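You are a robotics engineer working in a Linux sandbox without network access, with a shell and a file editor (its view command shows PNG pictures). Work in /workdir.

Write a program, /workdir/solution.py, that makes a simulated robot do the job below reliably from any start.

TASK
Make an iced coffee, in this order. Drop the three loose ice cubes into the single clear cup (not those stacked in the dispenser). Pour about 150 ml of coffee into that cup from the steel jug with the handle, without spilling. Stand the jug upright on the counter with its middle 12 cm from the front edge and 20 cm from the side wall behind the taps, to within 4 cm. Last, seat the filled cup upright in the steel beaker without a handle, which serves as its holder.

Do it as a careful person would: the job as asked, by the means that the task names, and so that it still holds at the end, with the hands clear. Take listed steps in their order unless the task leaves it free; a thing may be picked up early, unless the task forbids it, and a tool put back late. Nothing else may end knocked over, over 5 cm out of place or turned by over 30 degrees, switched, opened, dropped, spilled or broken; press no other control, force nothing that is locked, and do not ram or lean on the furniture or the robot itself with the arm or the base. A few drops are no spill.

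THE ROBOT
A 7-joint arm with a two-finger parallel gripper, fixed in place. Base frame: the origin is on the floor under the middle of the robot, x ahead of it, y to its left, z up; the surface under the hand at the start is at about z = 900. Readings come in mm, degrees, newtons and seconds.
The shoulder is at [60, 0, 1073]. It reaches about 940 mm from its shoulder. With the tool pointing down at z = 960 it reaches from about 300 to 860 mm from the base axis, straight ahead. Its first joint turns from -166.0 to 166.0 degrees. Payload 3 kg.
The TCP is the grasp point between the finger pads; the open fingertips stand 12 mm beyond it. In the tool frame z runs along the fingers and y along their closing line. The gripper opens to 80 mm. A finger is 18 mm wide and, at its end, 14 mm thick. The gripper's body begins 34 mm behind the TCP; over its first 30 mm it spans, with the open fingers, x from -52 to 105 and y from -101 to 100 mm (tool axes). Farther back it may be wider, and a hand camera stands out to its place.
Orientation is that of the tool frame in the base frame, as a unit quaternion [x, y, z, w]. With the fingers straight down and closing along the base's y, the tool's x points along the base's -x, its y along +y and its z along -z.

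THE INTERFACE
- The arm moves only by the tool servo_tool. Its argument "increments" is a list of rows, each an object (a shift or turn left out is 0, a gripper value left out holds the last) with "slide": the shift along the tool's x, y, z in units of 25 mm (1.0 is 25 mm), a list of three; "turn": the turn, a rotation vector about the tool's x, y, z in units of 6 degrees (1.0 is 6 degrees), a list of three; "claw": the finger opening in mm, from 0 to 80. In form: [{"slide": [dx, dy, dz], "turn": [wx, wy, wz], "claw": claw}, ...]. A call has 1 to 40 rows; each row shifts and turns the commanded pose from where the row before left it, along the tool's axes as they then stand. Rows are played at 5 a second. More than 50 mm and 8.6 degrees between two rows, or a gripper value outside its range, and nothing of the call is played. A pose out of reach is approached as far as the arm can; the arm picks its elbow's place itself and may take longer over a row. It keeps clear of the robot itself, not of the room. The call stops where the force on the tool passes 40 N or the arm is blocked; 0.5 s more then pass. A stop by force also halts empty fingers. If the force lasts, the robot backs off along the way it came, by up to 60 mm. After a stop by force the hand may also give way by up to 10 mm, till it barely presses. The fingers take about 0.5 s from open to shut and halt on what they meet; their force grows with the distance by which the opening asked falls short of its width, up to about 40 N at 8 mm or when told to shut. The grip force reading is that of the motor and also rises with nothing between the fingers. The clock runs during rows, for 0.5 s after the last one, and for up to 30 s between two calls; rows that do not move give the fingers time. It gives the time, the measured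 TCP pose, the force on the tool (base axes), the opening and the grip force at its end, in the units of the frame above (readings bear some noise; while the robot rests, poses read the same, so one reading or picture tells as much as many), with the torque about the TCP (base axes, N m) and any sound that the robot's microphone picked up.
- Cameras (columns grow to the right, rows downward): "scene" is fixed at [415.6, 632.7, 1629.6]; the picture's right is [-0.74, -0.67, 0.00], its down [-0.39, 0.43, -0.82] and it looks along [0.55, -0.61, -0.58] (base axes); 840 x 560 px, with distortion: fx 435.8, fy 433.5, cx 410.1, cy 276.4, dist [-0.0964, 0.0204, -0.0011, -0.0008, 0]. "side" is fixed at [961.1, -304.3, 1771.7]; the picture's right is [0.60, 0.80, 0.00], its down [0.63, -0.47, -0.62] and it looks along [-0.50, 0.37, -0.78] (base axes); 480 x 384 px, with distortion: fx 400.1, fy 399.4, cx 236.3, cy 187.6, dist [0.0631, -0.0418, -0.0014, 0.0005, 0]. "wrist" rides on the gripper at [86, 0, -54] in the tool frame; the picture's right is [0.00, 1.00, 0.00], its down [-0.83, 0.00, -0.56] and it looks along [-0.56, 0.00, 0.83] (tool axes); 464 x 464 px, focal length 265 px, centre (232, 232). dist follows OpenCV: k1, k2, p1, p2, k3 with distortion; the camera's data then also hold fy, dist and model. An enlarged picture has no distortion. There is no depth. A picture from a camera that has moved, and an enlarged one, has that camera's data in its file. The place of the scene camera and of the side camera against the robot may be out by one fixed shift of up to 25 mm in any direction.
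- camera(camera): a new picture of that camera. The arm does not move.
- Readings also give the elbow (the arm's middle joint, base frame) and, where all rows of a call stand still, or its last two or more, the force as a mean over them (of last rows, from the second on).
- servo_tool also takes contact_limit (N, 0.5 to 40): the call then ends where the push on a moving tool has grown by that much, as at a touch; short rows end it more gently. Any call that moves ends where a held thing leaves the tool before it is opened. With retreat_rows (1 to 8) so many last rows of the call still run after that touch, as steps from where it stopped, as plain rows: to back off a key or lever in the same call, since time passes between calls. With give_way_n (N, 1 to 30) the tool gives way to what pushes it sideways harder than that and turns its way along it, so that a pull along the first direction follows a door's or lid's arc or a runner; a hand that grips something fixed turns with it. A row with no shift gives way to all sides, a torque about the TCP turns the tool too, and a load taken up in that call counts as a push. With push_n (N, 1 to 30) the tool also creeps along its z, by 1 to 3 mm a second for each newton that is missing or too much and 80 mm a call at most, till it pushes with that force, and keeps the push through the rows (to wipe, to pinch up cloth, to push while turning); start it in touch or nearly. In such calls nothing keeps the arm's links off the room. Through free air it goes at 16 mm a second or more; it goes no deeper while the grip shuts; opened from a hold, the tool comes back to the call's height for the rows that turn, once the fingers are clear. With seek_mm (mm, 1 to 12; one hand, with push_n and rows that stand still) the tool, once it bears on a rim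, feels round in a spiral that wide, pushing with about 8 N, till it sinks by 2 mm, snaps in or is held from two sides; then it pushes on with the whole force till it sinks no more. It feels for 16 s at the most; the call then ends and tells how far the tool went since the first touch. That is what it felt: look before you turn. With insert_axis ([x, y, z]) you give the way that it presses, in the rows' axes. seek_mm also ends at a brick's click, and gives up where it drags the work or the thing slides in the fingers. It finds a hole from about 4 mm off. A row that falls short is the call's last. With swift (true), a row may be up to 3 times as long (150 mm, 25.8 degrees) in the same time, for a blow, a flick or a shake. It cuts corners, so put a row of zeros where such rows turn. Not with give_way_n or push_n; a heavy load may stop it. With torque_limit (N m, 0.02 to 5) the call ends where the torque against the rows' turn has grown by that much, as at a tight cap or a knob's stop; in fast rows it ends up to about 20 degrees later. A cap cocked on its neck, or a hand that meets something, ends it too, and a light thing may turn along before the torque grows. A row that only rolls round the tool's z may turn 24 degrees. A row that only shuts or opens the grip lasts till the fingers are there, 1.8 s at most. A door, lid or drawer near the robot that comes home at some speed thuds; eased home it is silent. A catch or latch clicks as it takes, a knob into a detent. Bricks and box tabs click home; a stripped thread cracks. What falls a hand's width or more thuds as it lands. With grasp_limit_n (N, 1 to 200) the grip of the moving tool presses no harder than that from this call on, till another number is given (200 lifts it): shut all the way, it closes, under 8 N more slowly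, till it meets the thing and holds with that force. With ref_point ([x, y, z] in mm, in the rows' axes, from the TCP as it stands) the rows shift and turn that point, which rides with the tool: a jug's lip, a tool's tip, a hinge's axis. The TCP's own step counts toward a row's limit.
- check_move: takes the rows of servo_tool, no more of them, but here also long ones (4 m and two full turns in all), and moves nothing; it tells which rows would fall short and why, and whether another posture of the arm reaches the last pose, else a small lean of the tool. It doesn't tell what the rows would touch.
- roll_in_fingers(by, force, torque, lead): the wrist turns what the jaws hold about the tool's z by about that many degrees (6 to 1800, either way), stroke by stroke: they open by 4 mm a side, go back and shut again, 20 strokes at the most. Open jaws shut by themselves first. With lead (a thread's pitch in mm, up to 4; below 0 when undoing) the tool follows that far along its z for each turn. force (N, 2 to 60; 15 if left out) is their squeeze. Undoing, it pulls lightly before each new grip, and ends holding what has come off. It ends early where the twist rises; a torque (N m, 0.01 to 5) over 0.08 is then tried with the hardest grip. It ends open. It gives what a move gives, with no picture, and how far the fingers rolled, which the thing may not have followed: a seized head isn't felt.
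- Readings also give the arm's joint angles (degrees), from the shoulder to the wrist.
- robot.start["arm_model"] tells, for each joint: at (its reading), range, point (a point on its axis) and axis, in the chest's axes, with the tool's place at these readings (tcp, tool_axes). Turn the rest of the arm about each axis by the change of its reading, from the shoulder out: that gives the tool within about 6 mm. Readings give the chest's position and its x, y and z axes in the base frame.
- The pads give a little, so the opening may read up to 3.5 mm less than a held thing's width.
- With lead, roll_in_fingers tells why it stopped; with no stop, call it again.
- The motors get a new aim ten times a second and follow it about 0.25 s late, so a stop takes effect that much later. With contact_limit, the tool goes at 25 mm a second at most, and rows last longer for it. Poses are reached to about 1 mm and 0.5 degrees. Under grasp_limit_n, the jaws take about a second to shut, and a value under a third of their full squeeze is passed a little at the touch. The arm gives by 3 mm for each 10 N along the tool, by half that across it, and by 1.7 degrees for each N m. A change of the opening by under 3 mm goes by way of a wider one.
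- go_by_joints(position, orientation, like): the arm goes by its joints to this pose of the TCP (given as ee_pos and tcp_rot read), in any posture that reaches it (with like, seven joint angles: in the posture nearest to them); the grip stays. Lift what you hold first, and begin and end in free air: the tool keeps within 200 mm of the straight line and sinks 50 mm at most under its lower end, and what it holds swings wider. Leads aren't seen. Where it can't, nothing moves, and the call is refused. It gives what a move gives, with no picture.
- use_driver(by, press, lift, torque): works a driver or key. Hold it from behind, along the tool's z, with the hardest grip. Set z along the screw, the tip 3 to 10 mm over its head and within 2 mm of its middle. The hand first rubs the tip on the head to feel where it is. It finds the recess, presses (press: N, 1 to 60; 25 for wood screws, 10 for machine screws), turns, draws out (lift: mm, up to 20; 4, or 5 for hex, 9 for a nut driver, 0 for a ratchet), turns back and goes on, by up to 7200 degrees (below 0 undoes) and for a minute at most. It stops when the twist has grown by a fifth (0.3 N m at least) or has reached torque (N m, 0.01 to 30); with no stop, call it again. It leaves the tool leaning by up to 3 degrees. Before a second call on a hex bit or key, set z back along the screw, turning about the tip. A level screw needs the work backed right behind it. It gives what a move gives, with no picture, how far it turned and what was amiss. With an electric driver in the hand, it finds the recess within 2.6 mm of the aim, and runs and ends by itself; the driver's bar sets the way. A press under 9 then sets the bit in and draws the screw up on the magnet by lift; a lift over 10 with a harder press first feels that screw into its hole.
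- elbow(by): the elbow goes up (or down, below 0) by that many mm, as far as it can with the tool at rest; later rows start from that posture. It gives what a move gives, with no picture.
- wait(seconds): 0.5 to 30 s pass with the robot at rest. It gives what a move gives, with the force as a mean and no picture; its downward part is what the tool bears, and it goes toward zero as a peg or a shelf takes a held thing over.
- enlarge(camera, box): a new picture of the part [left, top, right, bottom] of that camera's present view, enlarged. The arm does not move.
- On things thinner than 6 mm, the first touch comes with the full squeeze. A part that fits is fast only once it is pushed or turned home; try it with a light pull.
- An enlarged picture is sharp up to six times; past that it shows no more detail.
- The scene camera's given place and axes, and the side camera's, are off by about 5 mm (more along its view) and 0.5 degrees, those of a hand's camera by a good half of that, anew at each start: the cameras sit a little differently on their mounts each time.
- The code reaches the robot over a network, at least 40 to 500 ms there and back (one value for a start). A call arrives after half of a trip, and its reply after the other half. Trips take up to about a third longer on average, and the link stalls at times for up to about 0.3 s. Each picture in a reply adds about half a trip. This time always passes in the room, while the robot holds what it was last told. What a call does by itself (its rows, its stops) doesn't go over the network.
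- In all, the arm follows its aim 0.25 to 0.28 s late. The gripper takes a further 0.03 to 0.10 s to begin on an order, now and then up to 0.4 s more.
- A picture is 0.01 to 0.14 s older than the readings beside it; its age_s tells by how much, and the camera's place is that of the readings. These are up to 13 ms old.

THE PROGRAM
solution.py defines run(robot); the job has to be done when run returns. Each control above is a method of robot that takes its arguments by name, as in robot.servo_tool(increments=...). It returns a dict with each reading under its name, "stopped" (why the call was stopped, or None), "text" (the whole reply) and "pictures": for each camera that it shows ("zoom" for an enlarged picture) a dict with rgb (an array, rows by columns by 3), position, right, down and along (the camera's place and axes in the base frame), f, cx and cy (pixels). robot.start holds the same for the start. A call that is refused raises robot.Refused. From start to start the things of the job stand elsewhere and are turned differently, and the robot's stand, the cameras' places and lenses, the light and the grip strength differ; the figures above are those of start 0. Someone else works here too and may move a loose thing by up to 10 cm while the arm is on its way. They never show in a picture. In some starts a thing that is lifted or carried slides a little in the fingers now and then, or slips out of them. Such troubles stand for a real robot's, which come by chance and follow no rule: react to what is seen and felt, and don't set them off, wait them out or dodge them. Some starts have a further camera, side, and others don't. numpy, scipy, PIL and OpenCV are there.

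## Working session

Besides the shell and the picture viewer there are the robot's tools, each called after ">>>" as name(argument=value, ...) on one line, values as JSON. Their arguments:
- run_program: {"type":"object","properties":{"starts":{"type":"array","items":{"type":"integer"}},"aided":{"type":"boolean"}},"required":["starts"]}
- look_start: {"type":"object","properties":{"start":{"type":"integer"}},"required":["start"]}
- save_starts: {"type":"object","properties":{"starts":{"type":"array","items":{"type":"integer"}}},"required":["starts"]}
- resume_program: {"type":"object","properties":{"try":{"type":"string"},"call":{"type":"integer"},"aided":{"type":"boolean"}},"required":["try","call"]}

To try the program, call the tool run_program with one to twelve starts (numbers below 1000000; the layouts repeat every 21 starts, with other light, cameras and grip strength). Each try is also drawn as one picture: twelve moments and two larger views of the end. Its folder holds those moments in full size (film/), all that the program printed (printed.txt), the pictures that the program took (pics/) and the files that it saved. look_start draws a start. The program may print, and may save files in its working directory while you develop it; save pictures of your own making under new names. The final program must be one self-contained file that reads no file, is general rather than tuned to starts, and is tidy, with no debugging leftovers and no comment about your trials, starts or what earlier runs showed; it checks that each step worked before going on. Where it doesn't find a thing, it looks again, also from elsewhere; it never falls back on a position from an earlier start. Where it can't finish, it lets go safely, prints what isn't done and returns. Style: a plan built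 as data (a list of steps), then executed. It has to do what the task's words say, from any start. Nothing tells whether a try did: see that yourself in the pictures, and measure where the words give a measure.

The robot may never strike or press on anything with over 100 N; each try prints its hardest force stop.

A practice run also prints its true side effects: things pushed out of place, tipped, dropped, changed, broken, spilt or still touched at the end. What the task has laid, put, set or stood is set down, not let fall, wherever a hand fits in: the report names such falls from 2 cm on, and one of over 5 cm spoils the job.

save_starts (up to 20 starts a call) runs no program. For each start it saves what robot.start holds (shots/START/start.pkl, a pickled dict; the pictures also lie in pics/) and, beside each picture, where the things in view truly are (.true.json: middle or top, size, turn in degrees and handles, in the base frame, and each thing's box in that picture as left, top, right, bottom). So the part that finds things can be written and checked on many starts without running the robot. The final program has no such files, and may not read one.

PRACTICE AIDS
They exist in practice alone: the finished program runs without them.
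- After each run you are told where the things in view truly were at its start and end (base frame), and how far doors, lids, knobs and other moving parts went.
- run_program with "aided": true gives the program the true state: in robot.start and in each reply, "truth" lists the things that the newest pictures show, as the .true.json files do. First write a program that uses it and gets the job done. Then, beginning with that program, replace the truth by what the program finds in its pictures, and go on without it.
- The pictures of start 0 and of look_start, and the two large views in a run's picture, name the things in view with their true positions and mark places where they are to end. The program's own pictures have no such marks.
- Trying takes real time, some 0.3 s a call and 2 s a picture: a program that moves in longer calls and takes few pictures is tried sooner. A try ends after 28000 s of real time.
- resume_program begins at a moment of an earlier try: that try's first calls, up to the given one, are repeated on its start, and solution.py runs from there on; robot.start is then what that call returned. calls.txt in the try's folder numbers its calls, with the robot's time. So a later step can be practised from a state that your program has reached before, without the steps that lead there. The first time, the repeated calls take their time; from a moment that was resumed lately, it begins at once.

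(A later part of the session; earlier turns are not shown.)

```bash
cd /workdir; sed -n 1000,1551p solution.py
```

```text
        return self.seen and slide < 8 and tilt(self.grip @ inverse(self.first_grip)) < 16

    def balls(self):
        """The balls that cover it, in the tool's frame."""
        balls = LOAD_BALLS[self.thing.kind]
        return np.column_stack([apply(inverse(self.grip), balls[:, :3]), balls[:, 3]])


def ways_to_take(thing, prospects=0.0):
    grips = GRIPS[thing.kind]
    there = thing.pose @ grips.poses
    before = there @ shift(z=-STANDOFF) if thing.kind == "cube" else shift(z=STANDOFF) @ there
    return Ways(np.stack([before, there], 1), grips.cost + prospects, grips.opening, touches=(thing,))


def ways_to_drop(hold, cup):
    side, lean = grid(range(0, 360, 20), range(-45, 46, 15))
    there = cup.pose @ shift(z=CUP_HEIGHT + 2) @ turn("z", side) @ turn("y", lean) @ DOWN
    return Ways(np.stack([there @ shift(z=-70), there], 1), (lean / 30) ** 2, 30, hold.balls(), (cup,))


def pouring(angle):
    """The jug's pose at this tilt, in a frame at the cup's foot: its lip low over the cup, its belly clear."""
    behind = np.interp(angle, (0, POUR_FROM), (40, 13))
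    above = 11 + 31 / np.tan(np.radians(np.maximum(angle, 14.5)))
    return shift(-behind, 0, CUP_HEIGHT + above) @ turn("y", angle) @ shift(-JUG_LIP, 0, -JUG_HEIGHT)


def ways_to_pour(hold, cup):
    angles = np.array([0, POUR_FROM / 2, POUR_FROM, 50, 63, POUR_LIMIT - 4])
    keys = cup.pose @ POUR_SIDES[:, None] @ pouring(angles) @ hold.grip
    return Ways(keys, np.zeros(len(keys)), 5, hold.balls(), touches=(hold.thing,), split=2, bend=50)


def ways_to_set(hold, poses, cost=0.0, height=50, into=None):
    """Straight down from this height to one of the poses, and up again with open fingers."""
    keys = np.stack([shift(z=height) @ poses, poses, shift(z=STANDOFF) @ poses], 1) @ hold.grip
    opening = GRIPS[hold.thing.kind].opening
    return Ways(keys, np.zeros(len(keys)) + cost, opening, hold.balls(), touches=(hold.thing, into), split=3)


def jug_goals(world):
    """The goal comes to lie between the middle of the jug's body and that of the whole jug."""
    return world.standing(*JUG_GOAL, np.arange(0, 360, 15)) @ shift(-JUG_MIDDLE / 2)


def ways_to_stand(hold, world):
    return ways_to_set(hold, jug_goals(world))


def ways_to_seat(hold, beaker):
    seats = beaker.pose @ shift(z=BEAKER_SEAT) @ turn("z", np.arange(0, 360, 10))
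    return ways_to_set(hold, seats, height=BEAKER_HEIGHT - BEAKER_SEAT + 25, into=beaker)


def free_places(world, thing, turns=(0,)):
    """Poses on bare worktop with room all round, and away from the jug's goal."""
    x, y, angle = grid(range(130, 531, 50), range(290, 741, 50), turns)
    poses = world.standing(x, y, angle)
    room = world.distance(place(poses @ shift(z=15)), without=(thing,), worktop=False)
    return poses[(room > 75) & (np.hypot(x - DRAIN[0], y - DRAIN[1]) > DRAIN_RADIUS + 50)
                 & (np.hypot(x - JUG_GOAL[0], y - JUG_GOAL[1]) > 180)]


def viewpoints(point, distance):
    """Tool poses from which the hand camera has the point a little above the middle of its picture."""
    slant, side, roll = grid((0, 15, 30, 45), range(0, 360, 45), range(0, 360, 30))
    slant, side, roll = [values[(slant > 0) | (side == 0)] for values in (slant, side, roll)]
    sight = at(point) @ turn("z", side) @ turn("y", slant) @ DOWN @ turn("z", roll) @ shift(z=-distance)
    return sight @ turn("x", -14) @ inverse(CAMERA_IN_TOOL), (slant / 30) ** 2


def viewpoints_with(point, grip):
    """Tool poses round the point that keep the load upright and above everything."""
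    side, x, y, z = grid(range(0, 360, 30), range(-150, 151, 75), range(-150, 151, 75), (135, 190))
    poses = shift(point[0], point[1], COUNTER_HEIGHT + z) @ turn("z", side) @ shift(x, y) @ grip
    sight = place(poses @ CAMERA_IN_TOOL) - point
    slant = np.degrees(np.arccos(sight[:, 2] / length(sight)))
    return poses, (slant / 30) ** 2 + (z - 135) / 100


# ---------------------------------------------------------------- looking and handling

SURVEY_SPOTS = [(170, 440), (130, 300), (120, 140), (200, 170), (400, 420), (560, 470), (620, 720), (470, 720),
                (330, 560)]
HEIGHTS = {"cube": CUBE_HEIGHT, "cup": CUP_HEIGHT, "jug": JUG_HEIGHT, "beaker": BEAKER_HEIGHT}


class Worker:
    """Looks at things, takes them and sets them down, and keeps its picture of the world up to date."""

    def __init__(self, robot):
        self.robot = robot
        self.world = World(None, unseen=TALLEST)
        self.driver = Driver(robot, self.world)
        self.mount = np.eye(4)
        self.hold = None
        self.way_out = []   # the poses that lead back out of the narrow place that the hand is in
        self.missing = []   # things that aren't where the world has them
        self.setbacks = []  # poses at which something went wrong

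    # ------------------------------------------------------------ looking

    def load(self):
        return self.hold.balls() if self.hold else None

    def carries_vessel(self):
        return self.hold is not None and self.hold.thing.kind != "cube"

    def free_of_hand(self):
        balls = finger_balls(self.driver.opening)
        return free_pixels(np.concatenate([balls, self.load()]) if self.hold else balls)

    def picture(self):
        """A view from the hand camera. It also tells how a vessel sits in the fingers by now."""
        driver, hold = self.driver, self.hold
        view = View.of(self.robot.camera(camera="wrist")["pictures"]["wrist"])
        view.pose = view.pose @ self.mount
        if self.carries_vessel():
            hold.update(fit_grip(view, driver.pose, driver.opening, hold, driver.random))
        view.free = self.free_of_hand()
        return view

    def look_at(self, point, distance, radius, earlier=()):
        """A picture that shows the circle round the point, taken from elsewhere than the earlier ones."""
        poses, cost = viewpoints_with(point, self.hold.grip) if self.carries_vessel() else viewpoints(point, distance)
        cameras = poses @ CAMERA_IN_TOOL
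        area = apply(inverse(cameras), point + np.concatenate([ring(radius, 0, 12), ring(radius / 2, 0, 4)]))
        cost = cost + 8 * (1 - View(np.eye(4), free=self.free_of_hand()).shows(area).mean(-1))
        for view in earlier:
            cost = cost + 3 * np.exp(-(length(place(cameras) - place(view.pose)) / 110) ** 2)
        best = np.argsort(cost)[:240]
        cost = cost[best] + 6 * self.world.hides(place(cameras[best]), point + ring(radius / 4, 0, 6)).mean(-1)
        self.travel(Ways(poses[best, None], cost, self.driver.opening, self.load()))
        return self.picture()

    def look_around(self, views):
        """Add views of the whole work area, each from a new side."""
        for spot in SURVEY_SPOTS:
            views.append(self.look_at(place(self.world.standing(*spot)), 400, 110, views))

    def in_sight(self, view, thing):
        """Which pieces of the thing's edges the view should show."""
        points = outline(thing)
        return view.shows(points) & ~self.world.hides(place(view.pose)[None], points, (thing,))[0]

    def check_neighbours(self, view, target):
        """Vessels that stand near the hand and in plain sight have to be where the world has them."""
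        for thing in self.world.things:
            near = length(place(thing.pose) - place(view.pose)) < 420
            if near and thing is not target and thing.kind != "cube" and self.in_sight(view, thing).mean() > 0.8:
                if fit_thing(view, thing, 12) is None:
                    self.missing.append(thing)
                    raise Trouble(f"the {thing.kind} doesn't show at its place")

    def confirm(self, view, thing, reach):
        """Correct the thing's place by a view. Gives how far it was out; infinitely far if it isn't there."""
        pose = fit_thing(view, thing, reach)
        if pose is None:
            return np.inf
        error, thing.pose = length(place(pose) - place(thing.pose)), pose
        return error

    def find_again(self, thing):
        """Look for a thing from several sides: first round the place where it was, then everywhere."""
        world, views = self.world, []
        world.unseen = TALLEST
        for _ in range(3):
            views.append(self.look_at(place(thing.pose @ shift(z=HEIGHTS[thing.kind] / 2)), 370, 120, views))
        pose = search(views, world, thing, surplus=0.12)
        if pose is None:
            self.look_around(views)
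            pose = search(views, world, thing)
        world.unseen = 0
        if pose is None:
            raise Trouble(f"the {thing.kind} isn't to be seen")
        thing.pose = pose

    def inspect(self, thing):
        """Measure a thing from close by, and find it again if it has been moved."""
        views = []
        for _ in range(4):
            views.append(self.look_at(place(thing.pose @ shift(z=HEIGHTS[thing.kind])), 210, 60, views))
            error = self.confirm(views[-1], thing, 12 if thing.kind == "cube" else 24)
            if error < 8:
                return self.check_neighbours(views[-1], thing)
            if np.isinf(error):
                self.find_again(thing)
        raise Trouble(f"the {thing.kind} isn't where it seemed to be")

    def expect(self, thing, tolerance=9, least=10):
        """A last look before the hand goes on: the thing has to be at its place, if so many pieces are in sight."""
        view = self.picture()
        part = self.in_sight(view, thing)
        if part.mean() > 0.55:
            moved = self.confirm(view, thing, 6) > tolerance
        else:
            moved = part.sum() >= least and not part_shows(view, thing, part)
        if moved:
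            raise Trouble(f"the {thing.kind} is no longer where it was")
        self.check_neighbours(view, thing)
        return view

    # ------------------------------------------------------------ handling

    def travel(self, ways):
        """Go to the beginning of the best of the ways, if possible one that hasn't failed before."""
        for pose in self.setbacks:
            distance, angle = gap_between(ways.keys, pose)
            ways.cost = ways.cost + 3 * np.exp(-(distance / 60) ** 2 - (angle / 25) ** 2).max(-1)
        way = self.driver.travel(ways, STEADY if self.carries_vessel() else SWIFT)
        self.check_hold()
        return way

    def has_lost_hold(self):
        if not self.hold:
            return False
        least, most = GRIPS[self.hold.thing.kind].widths
        return not least < self.driver.opening < most

    def check_hold(self):
        if self.has_lost_hold():
            raise Trouble(f"the {self.hold.thing.kind} isn't in the fingers")

    def check_firm(self):
        if not self.hold.is_firm():
            raise BadGrip(f"the {self.hold.thing.kind} doesn't sit in the fingers as it should")

    def leave(self):
        """Follow the way out; if the arm is stopped on it, go straight to its end."""
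        way_out, self.way_out = self.way_out, []
        if len(way_out) and self.driver.play(way_out, SLOW if self.carries_vessel() else STEADY):
            self.check_hold()
            self.driver.move(way_out[-1], SLOW)

    def take(self, thing, prospects=0.0):
        """Grip a thing and lift it. prospects is, for each grip, what it will cost in the steps to come."""
        driver, grips = self.driver, GRIPS[thing.kind]
        driver.set_opening(grips.opening)
        way = self.travel(ways_to_take(thing, prospects))
        self.expect(thing)
        before, there = ways_to_take(thing).keys[way]
        self.way_out = [before]
        driver.move(line(before, there, 4)[0], STEADY)
        driver.move(there, FEELING, contact_limit=3.5)
        self.expect(thing, 6)
        driver.set_opening(0, grasp_limit_n=grips.squeeze)
        self.world.things.remove(thing)
        self.hold = Hold(thing, inverse(thing.pose) @ driver.pose)
        self.check_hold()
        driver.move(line(there, before, STANDOFF)[grips.lift - 1], SLOW)
        self.check_hold()
        self.way_out = []
        if self.carries_vessel():
            self.picture()
            self.check_firm()

    def let_go(self, opening=None):
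        """Open the fingers. Gives the thing, as standing under the place where it was held."""
        hold, self.hold = self.hold, None
        pose = self.driver.pose @ inverse(hold.grip)
        hold.thing.pose = shift(*place(pose)[:2], COUNTER_HEIGHT) @ turn("z", heading(pose))
        self.driver.set_opening(opening or GRIPS[hold.thing.kind].opening)
        return hold.thing

    def set_down(self, keys, slack=25):
        """Lower the held thing until it is borne, no more than slack above its place, and let go of it."""
        driver = self.driver
        above, there, clear = keys
        self.way_out = [above]
        driver.move(above, SLOW)
        touched = driver.play(shift(z=-15) @ there, FEELING, contact_limit=4)
        self.check_hold()
        if not touched or place(driver.pose)[2] > place(there)[2] + slack:
            raise Trouble(f"the {self.hold.thing.kind} doesn't come to rest at its place")
        self.way_out = [clear]
        self.world.things.append(self.let_go())
        self.leave()

    def set_down_at(self, poses, cost):
        """Set the held thing down at the best of these poses on the worktop."""
        way = self.travel(ways_to_set(self.hold, poses, cost))
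        self.check_neighbours(self.picture(), None)
        self.set_down(ways_to_set(self.hold, poses).keys[way])

    def put_aside(self):
        """Set the held thing down close by: where it came from, or at a free place."""
        thing, held = self.hold.thing, self.driver.pose @ inverse(self.hold.grip)
        places = np.concatenate([thing.pose[None], free_places(self.world, thing)])
        poses = (places[:, None] @ turn("z", np.arange(0, 360, 60))).reshape(-1, 4, 4)
        self.set_down_at(poses, length(place(poses) - place(held)) / 100)

    def note_lost(self, thing):
        self.world.things.append(thing)
        self.missing.append(thing)

    def recover(self, trouble):
        """After a trouble: note a lost load, get the hand clear, find what is missing, and give up a bad grip."""
        self.setbacks.append(self.driver.pose)
        if self.has_lost_hold():
            self.note_lost(self.let_go())
        self.leave()
        while self.missing:
            self.find_again(self.missing.pop())
        if self.hold and isinstance(trouble, BadGrip):
            self.put_aside()

    def give_up(self):
        """Get the hand clear, and set down what it holds."""
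        for _ in range(3):
            self.missing = []
            with suppress(Trouble, self.robot.Refused):
                return self.recover(BadGrip())


# ---------------------------------------------------------------- the steps

ML_PER_NEWTON, ML_PER_DEGREE = 102, 9.5
HARD_POUR, SHIFTING = 10, 2.5  # costs: of a pour that isn't worth trying, and of moving the cup first


class Job(Worker):
    """Each step may be begun anew after a trouble, and goes on from what is already done."""

    def __init__(self, robot):
        super().__init__(robot)
        self.beaker, self.jug, self.cup = [Thing(kind, SHAPES[kind]) for kind in ("beaker", "jug", "cup")]
        self.survey = []
        self.full_weight, self.poured = None, 0.0

    def find_counter(self):
        """From the fixed cameras and the hand's at first, then from all round with the hand's alone."""
        if self.setbacks:
            self.driver.move(shift(z=25) @ self.driver.pose @ turn("z", 10), SLOW)
        self.mount = np.eye(4)
        first = self.picture()
        fixed = [View.of(self.robot.camera(camera=name)["pictures"][name])
                 for name in self.robot.start["pictures"] if name != "wrist"]
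        self.world.counter = fit_counter([first], guess_counter([first, *fixed]))
        self.survey = []
        self.look_around(self.survey)
        self.mount = fit_mount(self.survey, self.driver.opening)
        for view in self.survey:
            view.pose = view.pose @ self.mount
        self.world.counter = fit_counter(self.survey, self.world.counter)

    def find_things(self, cubes):
        world = self.world
        if world.things:
            world.things = []
            self.look_around(self.survey)
        for thing in (self.beaker, self.jug, self.cup, *[Thing("cube", SHAPES["cube"]) for _ in range(cubes)]):
            thing.pose = search(self.survey, world, thing)
            if thing.pose is None:
                raise Trouble(f"a {thing.kind} isn't to be seen")
            world.things.append(thing)
        world.unseen = 0

    def drop_cube(self):
        driver, cup = self.driver, self.cup
        if not self.hold:
            cubes = [thing for thing in self.world.things if thing.kind == "cube"]
            cube = min(cubes, key=lambda cube: driver.rate(ways_to_take(cube)).min())
            self.inspect(cube)
            self.take(cube)
        self.inspect(cup)
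        way = self.travel(ways_to_drop(self.hold, cup))
        earlier = self.expect(cup)
        before, there = ways_to_drop(self.hold, cup).keys[way]
        self.way_out = [before]
        driver.move(line(before, there, 2), SLOW)
        self.expect(cup)
        cube = self.let_go(30)
        self.leave()
        if change_in_cup(cup, earlier, self.picture()) < 0.02:
            self.note_lost(cube)
            raise Trouble("the cube doesn't show in the cup")

    def jug_costs(self, ways_with, among):
        """For each of the jug's grips, the least cost of the ways that ways_with(hold) gives."""
        costs = np.full(len(JUG_GRIPS.poses), np.inf)
        for k in among:
            costs[k] = self.driver.prospect(ways_with(Hold(self.jug, JUG_GRIPS.poses[k])))
        return costs

    def better_places(self, thing, turns, cost):
        """Free poses for the thing, and what cost() would be with the thing at each."""
        home, poses, costs = thing.pose, free_places(self.world, thing, turns), []
        for thing.pose in poses:
            costs.append(cost() + length(place(thing.pose) - place(home)) / 300)
        thing.pose = home
        return poses, np.array(costs)

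    def shift_thing(self, thing, poses, costs):
        best = np.argsort(costs)[:40]
        self.inspect(thing)
        self.take(thing)
        self.set_down_at(poses[best], 2 * costs[best])
        self.inspect(thing)

    def take_jug_to_pour(self):
        """Take the jug by a grip that serves to the end; first shift the cup or the jug if that makes room."""
        jug, cup = self.jug, self.cup

        def taking():
            return self.driver.rate(ways_to_take(jug))

        def pours(among):
            return self.jug_costs(lambda hold: ways_to_pour(hold, cup), among)

        standing = self.jug_costs(lambda hold: ways_to_stand(hold, self.world), POURING_GRIPS)
        for limit in (HARD_POUR, HARD_POUR, np.inf):
            self.inspect(jug)
            handling = taking() + standing
            pouring_here = pours(np.argsort(handling)[:20])
            poses, costs = self.better_places(cup, (0,), lambda: min(handling + pours(np.argsort(handling)[:4])))
            if (handling + pouring_here).min() < min(limit, costs.min(initial=np.inf) + SHIFTING):
                with suppress(NoWay):
                    return self.take(jug, standing + pouring_here)
            if (costs < limit).any():
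                turns = turn("z", np.arange(0, 360, 45))
                self.shift_thing(cup, (poses[:, None] @ turns).reshape(-1, 4, 4), np.repeat(costs, len(turns)))
            else:
                rest = standing + np.minimum(pours(POURING_GRIPS), HARD_POUR)
                poses, costs = self.better_places(jug, range(0, 360, 60), lambda: min(taking() + rest))
                keeps_place_from_cup = np.isinf(pouring_here).all() & (length(place(poses) - place(jug.pose)) < 140)
                self.shift_thing(jug, poses, costs + HARD_POUR * keeps_place_from_cup)
        raise Trouble("there is no room to pour")

    def weigh_poured(self, seconds):
        weight = self.driver.weigh(seconds)
        self.check_hold()
        self.poured = (self.full_weight - weight) * ML_PER_NEWTON
        self.cup.shape = cup_shape(self.poured)

    def tilt_jug(self, side, angles, pace):
        """Tilt the jug through these angles, with its lip over the cup from this side."""
        def keys(angles):
            return self.cup.pose @ side @ pouring(np.array(angles)) @ self.hold.grip

        self.driver.move(keys(angles), pace)
        self.way_out = keys(np.linspace(angles[-1], 0, 12)[1:])

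    def pour(self, amount):
        """Tilt the jug bit by bit, and weigh it in between."""
        driver, cup = self.driver, self.cup
        if self.hold and self.hold.thing is not self.jug:
            self.put_aside()
        if not self.hold:
            self.take_jug_to_pour()
        if self.full_weight is None:
            self.full_weight = driver.weigh(20)
        self.inspect(cup)
        self.check_firm()
        side = POUR_SIDES[self.travel(ways_to_pour(self.hold, cup))]
        self.expect(cup)
        self.check_firm()
        self.tilt_jug(side, np.linspace(0, POUR_FROM, 4), SLOW)
        self.expect(cup)
        while self.poured < amount - 5:
            self.check_firm()
            angle = tilt(driver.pose @ inverse(self.hold.grip))
            if angle > POUR_LIMIT:
                break
            self.tilt_jug(side, [angle + min(4, 0.8 * (amount - self.poured) / ML_PER_DEGREE)], FEELING)
            driver.weigh(1.5)
            self.weigh_poured(2 if self.poured < amount - 80 else 10)
            self.expect(cup, least=24)
        self.leave()
        self.weigh_poured(15)
        print(f"{self.poured:.0f} ml are poured")
        if self.poured < amount - 18:
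            raise BadGrip("that is too little")

    def jug_is_at_goal(self):
        self.inspect(self.jug)
        return length(self.world.on_counter(place(self.jug.pose @ shift(JUG_MIDDLE / 2)))[:2] - JUG_GOAL) < 25

    def stand_jug(self):
        if not self.hold:
            if self.jug_is_at_goal():
                return
            standing = self.jug_costs(lambda hold: ways_to_stand(hold, self.world), range(len(JUG_GRIPS.poses)))
            self.take(self.jug, standing)
        self.picture()
        self.set_down_at(jug_goals(self.world), 0)
        if not self.jug_is_at_goal():
            raise Trouble("the jug stands beside its place")

    def seat_cup(self):
        cup, beaker = self.cup, self.beaker
        if beaker in self.world.things:
            if not self.hold:
                self.inspect(beaker)
                self.inspect(cup)
                one_side = CUP_GRIPS.poses[:len(CUP_GRIPS.poses) // len(CUP_SIDES)]
                seating = [self.driver.prospect(ways_to_seat(Hold(cup, grip), beaker)) for grip in one_side]
                self.take(cup, np.tile(seating, len(CUP_SIDES)))
            self.inspect(beaker)
            way = self.travel(ways_to_seat(self.hold, beaker))
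            self.expect(beaker)
            self.set_down(ways_to_seat(self.hold, beaker).keys[way], slack=12)
            cup.pose = cup.pose @ shift(z=BEAKER_SEAT)
            self.world.things.remove(beaker)
        self.inspect(cup)
        if length(place(cup.pose) - place(beaker.pose @ shift(z=BEAKER_SEAT))) > 12:
            raise Trouble("the cup doesn't sit in the beaker")


# ---------------------------------------------------------------- the plan

@dataclass
class Step:
    what: str
    action: callable
    arguments: tuple = ()


COFFEE_ML, CUBES, ATTEMPTS = 150, 3, 8
PLAN = [
    Step("find the counter", Job.find_counter),
    Step("find the things", Job.find_things, (CUBES,)),
    *[Step(f"drop ice cube {number + 1} into the cup", Job.drop_cube) for number in range(CUBES)],
    Step("pour the coffee", Job.pour, (COFFEE_ML,)),
    Step("stand the jug at its place", Job.stand_jug),
    Step("seat the cup in the beaker", Job.seat_cup),
    Step("see that the jug is still at its place", Job.stand_jug),
]


def carry_out(job, step):
    trouble = None
    for _ in range(ATTEMPTS):
        try:
            if trouble:
                job.recover(trouble)
            step.action(job, *step.arguments)
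            return True
        except (Trouble, job.robot.Refused) as error:
            trouble = error
            print(f"{step.what}: {trouble}")
    return False


def run(robot):
    job = Job(robot)
    for number, step in enumerate(PLAN):
        if not carry_out(job, step):
            job.give_up()
            print("not done:", "; ".join(left.what for left in PLAN[number:]))
            return
        print("done:", step.what)
```

```bash
cd /workdir; ls runs/040_start122 runs/040_start122/film; cat runs/040_start122/printed.txt; sed -n 92,140p runs/040_start122/calls.txt | cut -c1-260
```

```text
runs/040_start122:
calls.txt
film
film.png
pics
printed.txt
solution.py

runs/040_start122/film:
00_0s.png
01_13s.png
02_32s.png
03_63s.png
04_85s.png
05_110s.png
06_135s.png
07_161s.png
08_194s.png
09_232s.png
10_293s.png
11_328s.png
done: find the counter
done: find the things
done: drop ice cube 1 into the cup
done: drop ice cube 2 into the cup
done: drop ice cube 3 into the cup
pour the coffee: stopped in row 15: the held thing left the tool; the commanded pose is now the measured one
92 218.0 s camera
93 220.4 s servo_tool
94 225.3 s servo_tool
95 226.5 s servo_tool
96 229.2 s servo_tool
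97 231.6 s servo_tool
98 232.0 s camera
99 234.9 s servo_tool
100 235.2 s camera
101 243.1 s servo_tool
102 243.4 s camera
103 245.3 s servo_tool
104 251.8 s servo_tool
105 252.1 s camera
106 253.6 s servo_tool
107 256.1 s servo_tool
108 256.4 s camera
109 277.5 s wait
110 281.4 s servo_tool
111 282.7 s servo_tool
112 285.4 s servo_tool
113 285.6 s camera
114 289.3 s servo_tool
115 289.6 s camera
116 293.1 s servo_tool
117 293.4 s camera
118 297.1 s servo_tool
119 297.4 s camera
120 300.4 s servo_tool
121 300.7 s camera
122 304.4 s servo_tool
123 304.7 s camera
124 309.1 s servo_tool
125 309.4 s camera
126 313.6 s servo_tool
127 313.9 s camera
128 316.9 s servo_tool
129 317.2 s camera
130 320.2 s servo_tool
131 320.5 s camera
132 323.5 s servo_tool
133 323.8 s camera
134 327.1 s servo_tool
135 327.4 s camera
```

```bash
cd /workdir; ls runs | tr '\n' ' '; echo; cat build.py; ls dev; free -m; nproc
```

```text
003_start7 004_start0 005_start0 006_start0 007_start0 008_start0 009_start0 010_start0 011_start0 012_start0 013_start0 014_start0 015_start0 016_start0 017_start0 017_start1 017_start12 017_start9 018_start3 019_start0 019_start1 019_start12 019_start14 019_start17 019_start9 020_start1 020_start14 021_start1 021_start14 022_start1 023_start1 024_start1 025_start1 025_start12 025_start2 025_start5 025_start7 025_start9 026_start0 026_start1 026_start5 026_start9 027_start1 027_start2 027_start5 027_start9 028_start10 028_start11 028_start13 028_start4 028_start6 028_start8 029_start12 029_start15 029_start16 029_start17 029_start18 029_start19 029_start20 030_start0 030_start14 030_start3 030_start7 031_start11 031_start14 031_start18 032_start16 033_start16 034_start16 035_start11 035_start16 035_start32 035_start37 036_start100 036_start101 036_start102 036_start103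 036_start104 036_start105 036_start106 036_start107 036_start108 036_start109 036_start110 036_start111 037_start100 037_start103 038_start103 039_start100 040_start112 040_start113 040_start114 040_start115 040_start116 040_start117 040_start118 040_start119 040_start120 040_start121 040_start122 040_start123 
import sys,lib
s=lib.source()+''.join(open(f'dev/{n}.py').read() for n in sys.argv[1:])
open('solution.py','w').write(s); print(len(s.splitlines()),'lines')
elbow_test.py
exp_grip.py
faults.py
log.py
show.py
truth_eyes.py
               total        used        free      shared  buff/cache   available
Mem:            3984         347        3561          13         302        3637
Swap:              0           0           0
2
```

View /workdir/runs/040_start122/film.png

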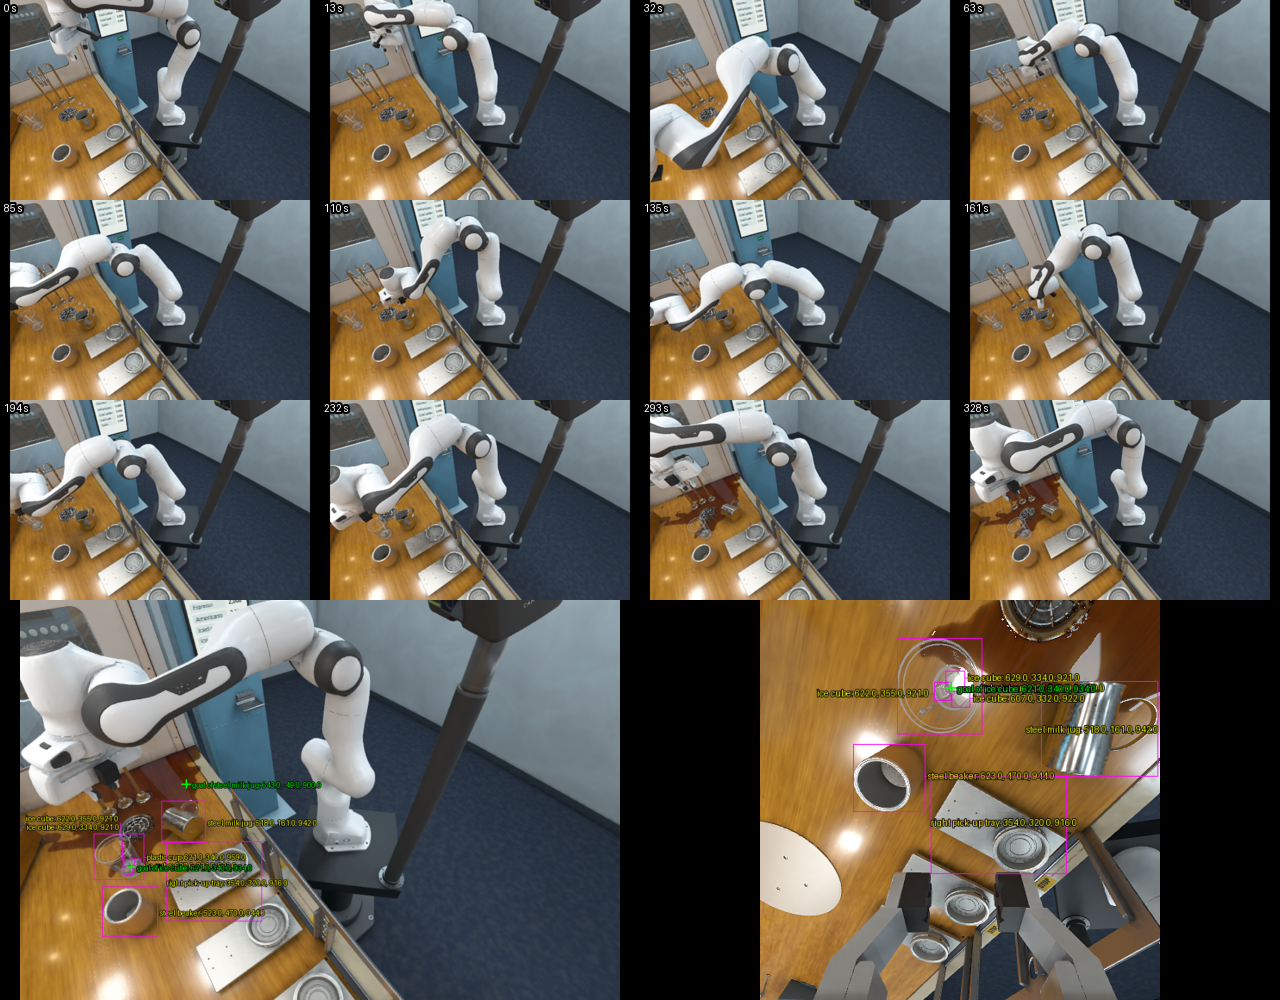

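```bash
cd /workdir; cat dev/log.py; cat dev/exp_grip.py | head -80; ls runs/040_start122/pics | tail -30; cat m1.py
```

```text
# ======== dev only: logging
import pickle,time,sys
NAMES={'ice cube':'cube','plastic cup':'cup','steel milk jug':'jug','steel beaker':'beaker'}
STATE=globals().setdefault('STATE',{}); LOG=[]; MOVES=[]
class Tap:
    def __init__(s,r): s.r=r; s.start=r.start; s.Refused=r.Refused; s.last=r.start; s.n=0
    def __getattr__(s,k):
        def f(**kw):
            s.last=getattr(s.r,k)(**kw); s.n+=1
            if s.last.get('stopped') and 'as much as was asked' not in s.last['stopped']: print('   STOP call',s.n,s.last['stopped'][:110])
            if s.last.get('heard'): MOVES.append(('heard',s.n,s.last['heard']))
            if k=='wait': MOVES.append(('wait',s.n,kw['seconds'],s.last['mean force'],s.last['torque'],s.last['opening']))
            return s.last
        return f
_picture=Worker.picture
def picture(self,*a,**k):
    v=_picture(self,*a,**k); r=self.robot.last; v.truth=[t for t in r.get('truth',[]) if t['name'] in NAMES]
    fr=sys._getframe(1); who=[]
    while fr and len(who)<4: who.append(fr.f_code.co_name); fr=fr.f_back
    if v.rgb is not None:
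        LOG.append(dict(n=self.robot.n,who=who,png=cv2.imencode('.png',v.rgb)[1],pose=v.pose@inverse(self.mount),mount=self.mount,focus=v.focus,centre=v.centre,free=np.packbits(v.free),truth=v.truth,tool=self.driver.pose,opening=self.driver.opening,
          held=self.hold and self.hold.thing.kind,grip=self.hold and self.hold.grip,first=self.hold and self.hold.first_grip,seen=self.hold and self.hold.seen,poured=self.poured,things=[(t.kind,t.pose) for t in self.world.things],counter=self.world.counter,time=r.get('time')))
    return v
Worker.picture=picture
_fit_near=fit_near
def fit_near(views,thing,pose,reach,turns):
    p,s=_fit_near(views,thing,pose,reach,turns)
    if len(views)==1 and LOG: LOG[-1].setdefault('fits',[]).append((thing.kind,pose,p,s,sys._getframe(2).f_code.co_name))
    return p,s
_change=change_in_cup
def change_in_cup(*a):
    c=_change(*a); LOG[-1]['change']=c; print('   change %.3f'%c) if c<0.1 else None; return c
_print=print
def print(*a,**k): _print(f"[{STATE['robot'].n}/{len(LOG)-1}]" if 'robot' in STATE else '',*a,**k)
_play=Driver.play
def play(self,keys,pace,**o):
    K=np.concatenate([self.pose[None],np.reshape(keys,(-1,4,4))]); P=np.concatenate(list(eased_chunks(K,pace))); Q,ok=self.arm.follow(self.joints,P[None]); q0=self.joints
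    s=_play(self,keys,pace,**o); d=np.abs(Q[0,-1]-self.joints).max()
    MOVES.append(('move',self.robot.n,q0,Q[0],self.joints,gap_between(self.pose,K[-1]),s,self.opening))
    if not s and (d>10 or not ok[0]): print('   joints off call',self.robot.n,ok[0],Q[0,-1].round(),self.joints.round())
    return s
Driver.play=play
_run=run
def run(robot):
    r=Tap(robot); STATE['robot']=r; t=time.process_time()
    try: _run(r)
    finally:
        print('cpu',round(time.process_time()-t),'pictures',len(LOG))
        if LOG: pickle.dump(dict(log=LOG,moves=MOVES,start={k:v for k,v in robot.start.items() if k!='pictures'}),open('log.pkl','wb'))

def setup(robot):
    job=Job(robot); w=job.world; T=robot.start['truth']
    w.counter=true_counter(T); w.unseen=0
    w.things=[Thing(NAMES[t['name']],true_pose(t)) for t in T if t['name'] in NAMES]
    return job
def jugtruth(job):
    r=job.robot.camera(camera='wrist'); t=[t for t in r['truth'] if 'jug' in t['name']]
    return t[0] if t else None

def trial(job,name,grips):
    d=job.driver; jug=job.world.one('jug'); out=[]
    try:
        job.inspect(jug); job.take(jug,grips)
    except Trouble as e:
        print(name,'take failed',e); job.recover(e); return
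    gf=job.robot.last['grip_force']; op=d.opening; g=job.hold.grip
    def rec():
        r=job.robot.wait(seconds=1.5); t=jugtruth(job); p=d.pose@inverse(g)
        out.append('%.0f:%.0f %s %.2f|'%(tilt(p),t['tilt'] if t else -1,(p[:3,:3].T@(np.array(t['centre'])-place(p@shift(-19,0,55)))).round().astype(int) if t else '',np.hypot(*r['torque'][:2])))
    try:
        rec()
        spots=job.world.standing(*grid((200,300,400),(420,500),range(0,360,30)))[:,None]
        keys=spots@shift(z=200)@turn('y',np.array([0,22,44]))@g
        ways=Ways(keys,np.zeros(len(keys)),15,job.hold.balls(),split=2)
        k=keys[job.travel(ways)]; rec()
        d.move(k,SLOW); rec(); job.robot.wait(seconds=20); rec()
        d.move([shift(z=30)@k[2],k[2]],STEADY); rec()
        d.move(k[::-1],SLOW); rec()
        job.put_aside()
    finally: print(name,'gf',gf,'open',op,' '.join(out))
def rg(sides,leans): return rim_grips(sides,leans,JUG_RIM,JUG_HEIGHT,JUG_TAPER)
def _run(robot):
    job=setup(robot)
    for name,g in (('side0',rg((0,180),(0,))),('side40',rg((0,180),(-40,40))),('back0',rg((50,130),(0,))),('back30',rg((45,135),(-30,30)))):
        trial(job,name,g)
128_wrist.json
128_wrist.png
132_wrist.json
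132_wrist.png
135_wrist.json
135_wrist.png
141_wrist.json
141_wrist.png
143_wrist.json
143_wrist.png
146_wrist.json
146_wrist.png
148_wrist.json
148_wrist.png
150_wrist.json
150_wrist.png
152_wrist.json
152_wrist.png
155_wrist.json
155_wrist.png
157_wrist.json
157_wrist.png
159_wrist.json
159_wrist.png
161_wrist.json
161_wrist.png
163_wrist.json
163_wrist.png
166_wrist.json
166_wrist.png
import sys,glob,json
from PIL import Image,ImageDraw
# m1.py run first count : montage of the program's wrist pictures by their order
run,lo,n=sys.argv[1],int(sys.argv[2]),int(sys.argv[3]); sz=int(sys.argv[4]) if len(sys.argv)>4 else 400
fs=sorted(glob.glob(f'runs/{run}/pics/*_wrist.png'))[1:]
cols=min(n,1600//sz); W=Image.new('RGB',(cols*sz,-(-n//cols)*sz))
for k,f in enumerate(fs[lo:lo+n]):
    i=Image.open(f).resize((sz,sz)); ImageDraw.Draw(i).text((4,4),f'{lo+k} {f[-13:-10]}',fill='cyan'); W.paste(i,(k%cols*sz,k//cols*sz))
W.save('v/s.png')
```

>>> run_program(starts=[124,125,126,127,128,129])

```text
start 124: the program ran to its end; ended at 412 s after 177 calls; force stops 0; side effects: none; picture: runs/041_start124/film.png
truly, at the start (base frame, mm): ice cube middle [368.0, -128.0, 909.0], turned 139.0 degrees; plastic cup middle [666.0, 323.0, 959.0], turned 5.0 degrees; ice cube middle [412.0, -74.0, 909.0], turned -104.0 degrees; ice cube middle [433.0, -184.0, 909.0], turned -159.0 degrees; steel milk jug middle [367.0, 222.0, 955.0], turned 146.0 degrees; right counter corner top [360.0, 20.0, 900.0], turned -90.0 degrees; steel beaker middle [859.0, 341.0, 944.0], turned 95.0 degrees; right pick-up tray middle [377.0, 376.0, 916.0], slid to 0.0 (shut 0.0, open 135.0); hot water key middle [888.0, 19.0, 1254.0], slid to -0.0 (shut 0.0, open 2.0); americano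 key middle [905.0, 66.0, 1254.0], slid to -0.0 (shut 0.0, open 2.0); rinse key middle [871.0, -28.0, 1254.0], slid to -0.0 (shut 0.0, open 2.0); lungo key middle [922.0, 113.0, 1254.0], slid to -0.0 (shut 0.0, open 2.0)
truly, at the end (base frame, mm): ice cube middle [851.0, 322.0, 980.0], turned -36.0 degrees; plastic cup middle [858.0, 340.0, 982.0], turned -137.0 degrees; ice cube middle [871.0, 338.0, 980.0], turned 51.0 degrees; steel milk jug middle [328.0, -91.0, 955.0], turned -15.0 degrees; right counter corner top [360.0, 20.0, 900.0], turned -90.0 degrees; steel beaker middle [858.0, 340.0, 944.0], turned 95.0 degrees
truly, parts that move: right pick-up tray slides from 0 (shut) to 135 (open) mm: 0 at the start, 0 to 0 on the way, 0 at the end; hot water key slides from 0 (shut) to 2 (open) mm: -0 at the start, -0 to -0 on the way, -0 at the end; americano key slides from 0 (shut) to 2 (open) mm: -0 at the start, -0 to -0 on the way, -0 at the end; rinse key slides from 0 (shut) to 2 (open) mm: -0 at the start, -0 to -0 on the way, -0 at the end; lungo key slides from 0 (shut) to 2 (open) mm: -0 at the start, -0 to -0 on the way, -0 at the end; double key slides from 0 (shut) to 2 (open) mm: -0 at the start, -0 to -0 on the way, -0 at the end; stop key slides from 0 (shut) to 2 (open) mm: -0 at the start, -0 to -0 on the way, -0 at the end; espresso key slides from 0 (shut) to 2 (open) mm: -0 at the start, -0 to -0 on the way, -0 at the end
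done: find the counter
done: find the things
done: drop ice cube 1 into the cup
done: drop ice cube 2 into the cup
done: drop ice cube 3 into the cup
142 ml are poured
done: pour the coffee
done: stand the jug at its place
done: seat the cup in the beaker
done: see that the jug is still at its place

start 125: the program ran to its end; ended at 455 s after 187 calls; force stops 0; side effects: none; picture: runs/041_start125/film.png
truly, at the start (base frame, mm): ice cube middle [349.0, -235.0, 909.0], turned 26.0 degrees; plastic cup middle [634.0, 198.0, 959.0], turned 98.0 degrees; ice cube middle [380.0, -193.0, 909.0], turned -108.0 degrees; ice cube middle [449.0, -255.0, 909.0], turned 161.0 degrees; steel milk jug middle [303.0, 91.0, 955.0], turned -176.0 degrees; right counter corner top [360.0, -80.0, 900.0], turned -90.0 degrees; steel beaker middle [833.0, 367.0, 944.0], turned 116.0 degrees; stop key middle [854.0, -175.0, 1254.0], slid to -0.0 (shut 0.0, open 2.0); rinse key middle [871.0, -128.0, 1254.0], slid to -0.0 (shut 0.0, open 2.0); hot water key middle [888.0, -81.0, 1254.0], slid to -0.0 (shut 0.0, open 2.0); americano key middle [905.0, -34.0, 1254.0], slid to -0.0 (shut 0.0, open 2.0)
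truly, at the end (base frame, mm): ice cube middle [841.0, 348.0, 987.0], turned 97.0 degrees; plastic cup middle [832.0, 364.0, 989.0], turned 176.0 degrees; ice cube middle [838.0, 371.0, 987.0], turned 98.0 degrees; steel milk jug middle [328.0, -184.0, 955.0], turned 28.0 degrees; right counter corner top [360.0, -80.0, 900.0], turned -90.0 degrees; steel beaker middle [832.0, 364.0, 944.0], turned 116.0 degrees
truly, parts that move: stop key slides from 0 (shut) to 2 (open) mm: -0 at the start, -0 to -0 on the way, -0 at the end; rinse key slides from 0 (shut) to 2 (open) mm: -0 at the start, -0 to -0 on the way, -0 at the end; hot water key slides from 0 (shut) to 2 (open) mm: -0 at the start, -0 to -0 on the way, -0 at the end; americano key slides from 0 (shut) to 2 (open) mm: -0 at the start, -0 to -0 on the way, -0 at the end; right pick-up tray slides from 0 (shut) to 135 (open) mm: 0 at the start, 0 to 0 on the way, 0 at the end; lungo key slides from 0 (shut) to 2 (open) mm: -0 at the start, -0 to -0 on the way, -0 at the end; double key slides from 0 (shut) to 2 (open) mm: -0 at the start, -0 to -0 on the way, -0 at the end; espresso key slides from 0 (shut) to 2 (open) mm: -0 at the start, -0 to -0 on the way, -0 at the end
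done: find the counter
done: find the things
done: drop ice cube 1 into the cup
done: drop ice cube 2 into the cup
done: drop ice cube 3 into the cup
141 ml are poured
done: pour the coffee
done: stand the jug at its place
done: seat the cup in the beaker
done: see that the jug is still at its place

start 126: the program ran to its end; ended at 390 s after 167 calls; force stops 0; side effects: none; picture: runs/041_start126/film.png
truly, at the start (base frame, mm): ice cube middle [441.0, -262.0, 909.0], turned 87.0 degrees; plastic cup middle [589.0, 3.0, 959.0], turned 107.0 degrees; ice cube middle [469.0, -312.0, 909.0], turned 47.0 degrees; ice cube middle [427.0, -156.0, 909.0], turned -98.0 degrees; steel milk jug middle [378.0, -7.0, 955.0], turned 142.0 degrees; right counter corner top [410.0, -130.0, 900.0], turned -90.0 degrees; steel beaker middle [757.0, 245.0, 944.0], turned 81.0 degrees; right pick-up tray middle [427.0, 226.0, 916.0], slid to 0.0 (shut 0.0, open 135.0)
truly, at the end (base frame, mm): ice cube middle [769.0, 231.0, 980.0], turned -18.0 degrees; plastic cup middle [759.0, 245.0, 982.0], turned -179.0 degrees; ice cube middle [746.0, 238.0, 980.0], turned 79.0 degrees; ice cube middle [756.0, 265.0, 979.0], turned -121.0 degrees; steel milk jug middle [380.0, -238.0, 955.0], turned -12.0 degrees; right counter corner top [410.0, -130.0, 900.0], turned -90.0 degrees; steel beaker middle [759.0, 245.0, 944.0], turned 78.0 degrees
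truly, parts that move: right pick-up tray slides from 0 (shut) to 135 (open) mm: 0 at the start, 0 to 0 on the way, 0 at the end; americano key slides from 0 (shut) to 2 (open) mm: -0 at the start, -0 to -0 on the way, -0 at the end; hot water key slides from 0 (shut) to 2 (open) mm: -0 at the start, -0 to -0 on the way, -0 at the end; lungo key slides from 0 (shut) to 2 (open) mm: -0 at the start, -0 to -0 on the way, -0 at the end; rinse key slides from 0 (shut) to 2 (open) mm: -0 at the start, -0 to -0 on the way, -0 at the end; double key slides from 0 (shut) to 2 (open) mm: -0 at the start, -0 to -0 on the way, -0 at the end; stop key slides from 0 (shut) to 2 (open) mm: -0 at the start, -0 to -0 on the way, -0 at the end; espresso key slides from 0 (shut) to 2 (open) mm: -0 at the start, -0 to -0 on the way, -0 at the end
done: find the counter
done: find the things
done: drop ice cube 1 into the cup
done: drop ice cube 2 into the cup
done: drop ice cube 3 into the cup
150 ml are poured
done: pour the coffee
done: stand the jug at its place
done: seat the cup in the beaker
done: see that the jug is still at its place

start 127: the program ran to its end; ended at 452 s after 187 calls; force stops 0; side effects: none; picture: runs/041_start127/film.png
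truly, at the start (base frame, mm): ice cube middle [450.0, -243.0, 909.0], turned 180.0 degrees; plastic cup middle [852.0, 19.0, 959.0], turned 178.0 degrees; ice cube middle [465.0, -133.0, 909.0], turned -121.0 degrees; ice cube middle [498.0, -249.0, 909.0], turned -115.0 degrees; steel milk jug middle [426.0, 53.0, 955.0], turned -77.0 degrees; right counter corner top [460.0, -80.0, 900.0], turned -90.0 degrees; steel beaker middle [758.0, 141.0, 944.0], turned -137.0 degrees; right pick-up tray middle [477.0, 276.0, 916.0], slid to 0.0 (shut 0.0, open 135.0); middle pick-up tray middle [477.0, 479.0, 916.0], slid to 0.0 (shut 0.0, open 135.0)
truly, at the end (base frame, mm): ice cube middle [759.0, 161.0, 982.0], turned 49.0 degrees; plastic cup middle [758.0, 145.0, 982.0], turned -140.0 degrees; ice cube middle [768.0, 134.0, 981.0], turned 53.0 degrees; ice cube middle [747.0, 143.0, 981.0], turned -133.0 degrees; steel milk jug middle [423.0, -182.0, 955.0], turned 81.0 degrees; right counter corner top [460.0, -80.0, 900.0], turned -90.0 degrees; steel beaker middle [758.0, 145.0, 944.0], turned -140.0 degrees
truly, parts that move: right pick-up tray slides from 0 (shut) to 135 (open) mm: 0 at the start, 0 to 0 on the way, 0 at the end; middle pick-up tray slides from 0 (shut) to 135 (open) mm: 0 at the start, 0 to 0 on the way, 0 at the end; americano key slides from 0 (shut) to 2 (open) mm: -0 at the start, -0 to -0 on the way, -0 at the end; hot water key slides from 0 (shut) to 2 (open) mm: -0 at the start, -0 to -0 on the way, -0 at the end; lungo key slides from 0 (shut) to 2 (open) mm: -0 at the start, -0 to -0 on the way, -0 at the end; rinse key slides from 0 (shut) to 2 (open) mm: -0 at the start, -0 to -0 on the way, -0 at the end; double key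 slides from 0 (shut) to 2 (open) mm: -0 at the start, -0 to -0 on the way, -0 at the end; stop key slides from 0 (shut) to 2 (open) mm: -0 at the start, -0 to -0 on the way, -0 at the end
done: find the counter
done: find the things
done: drop ice cube 1 into the cup
done: drop ice cube 2 into the cup
done: drop ice cube 3 into the cup
149 ml are poured
done: pour the coffee
done: stand the jug at its place
done: seat the cup in the beaker
done: see that the jug is still at its place

start 128: the program ran to its end; ended at 489 s after 198 calls; force stops 0; side effects: none; picture: runs/041_start128/film.png
truly, at the start (base frame, mm): ice cube middle [845.0, -33.0, 909.0], turned -38.0 degrees; plastic cup middle [739.0, 388.0, 959.0], turned 41.0 degrees; ice cube middle [709.0, 34.0, 909.0], turned 79.0 degrees; ice cube middle [689.0, -65.0, 909.0], turned -13.0 degrees; steel milk jug middle [576.0, 145.0, 955.0], turned -68.0 degrees; right counter corner top [665.0, 57.0, 900.0], turned -45.0 degrees; steel beaker middle [635.0, 706.0, 944.0], turned -149.0 degrees
truly, at the end (base frame, mm): ice cube middle [652.0, 699.0, 987.0], turned -170.0 degrees; plastic cup middle [636.0, 706.0, 988.0], turned 75.0 degrees; ice cube middle [628.0, 696.0, 987.0], turned -165.0 degrees; ice cube middle [647.0, 719.0, 987.0], turned 7.0 degrees; steel milk jug middle [711.0, -59.0, 955.0], turned -108.0 degrees; right counter corner top [665.0, 57.0, 900.0], turned -45.0 degrees; steel beaker middle [636.0, 706.0, 944.0], turned -150.0 degrees
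truly, parts that move: right pick-up tray slides from 0 (shut) to 135 (open) mm: 0 at the start, 0 to 0 on the way, 0 at the end; americano key slides from 0 (shut) to 2 (open) mm: -0 at the start, -0 to -0 on the way, -0 at the end; hot water key slides from 0 (shut) to 2 (open) mm: -0 at the start, -0 to -0 on the way, -0 at the end; lungo key slides from 0 (shut) to 2 (open) mm: -0 at the start, -0 to -0 on the way, -0 at the end; rinse key slides from 0 (shut) to 2 (open) mm: -0 at the start, -0 to -0 on the way, -0 at the end; double key slides from 0 (shut) to 2 (open) mm: -0 at the start, -0 to -0 on the way, -0 at the end; stop key slides from 0 (shut) to 2 (open) mm: -0 at the start, -0 to -0 on the way, -0 at the end; espresso key slides from 0 (shut) to 2 (open) mm: -0 at the start, -0 to -0 on the way, -0 at the end
done: find the counter
done: find the things
done: drop ice cube 1 into the cup
done: drop ice cube 2 into the cup
done: drop ice cube 3 into the cup
163 ml are poured
done: pour the coffee
done: stand the jug at its place
seat the cup in the beaker: the beaker is no longer where it was
done: seat the cup in the beaker
done: see that the jug is still at its place

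start 129: the program ran to its end; ended at 453 s after 191 calls; force stops 0; side effects: none; picture: runs/041_start129/film.png
truly, at the start (base frame, mm): ice cube middle [385.0, 213.0, 909.0], turned -174.0 degrees; plastic cup middle [429.0, 642.0, 959.0], turned 139.0 degrees; ice cube middle [559.0, 156.0, 909.0], turned 38.0 degrees; ice cube middle [521.0, 84.0, 909.0], turned 163.0 degrees; steel milk jug middle [365.0, 376.0, 955.0], turned 100.0 degrees; right counter corner top [417.0, 304.0, 900.0], turned -45.0 degrees; steel beaker middle [490.0, 753.0, 944.0], turned -169.0 degrees; right pick-up tray middle [177.0, 568.0, 916.0], slid to 0.0 (shut 0.0, open 135.0)
truly, at the end (base frame, mm): plastic cup middle [489.0, 758.0, 982.0], turned 146.0 degrees; ice cube middle [501.0, 746.0, 981.0], turned -104.0 degrees; ice cube middle [499.0, 769.0, 980.0], turned -9.0 degrees; steel milk jug middle [464.0, 211.0, 955.0], turned 121.0 degrees; right counter corner top [417.0, 304.0, 900.0], turned -45.0 degrees; steel beaker middle [489.0, 758.0, 944.0], turned -163.0 degrees
truly, parts that move: right pick-up tray slides from 0 (shut) to 135 (open) mm: 0 at the start, 0 to 0 on the way, 0 at the end; americano key slides from 0 (shut) to 2 (open) mm: -0 at the start, -0 to -0 on the way, -0 at the end; hot water key slides from 0 (shut) to 2 (open) mm: -0 at the start, -0 to -0 on the way, -0 at the end; rinse key slides from 0 (shut) to 2 (open) mm: -0 at the start, -0 to -0 on the way, -0 at the end; stop key slides from 0 (shut) to 2 (open) mm: -0 at the start, -0 to -0 on the way, -0 at the end; middle pick-up tray slides from 0 (shut) to 135 (open) mm: 0 at the start, 0 to 0 on the way, 0 at the end
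done: find the counter
done: find the things
done: drop ice cube 1 into the cup
done: drop ice cube 2 into the cup
done: drop ice cube 3 into the cup
159 ml are poured
done: pour the coffee
done: stand the jug at its place
done: seat the cup in the beaker
done: see that the jug is still at its place
```

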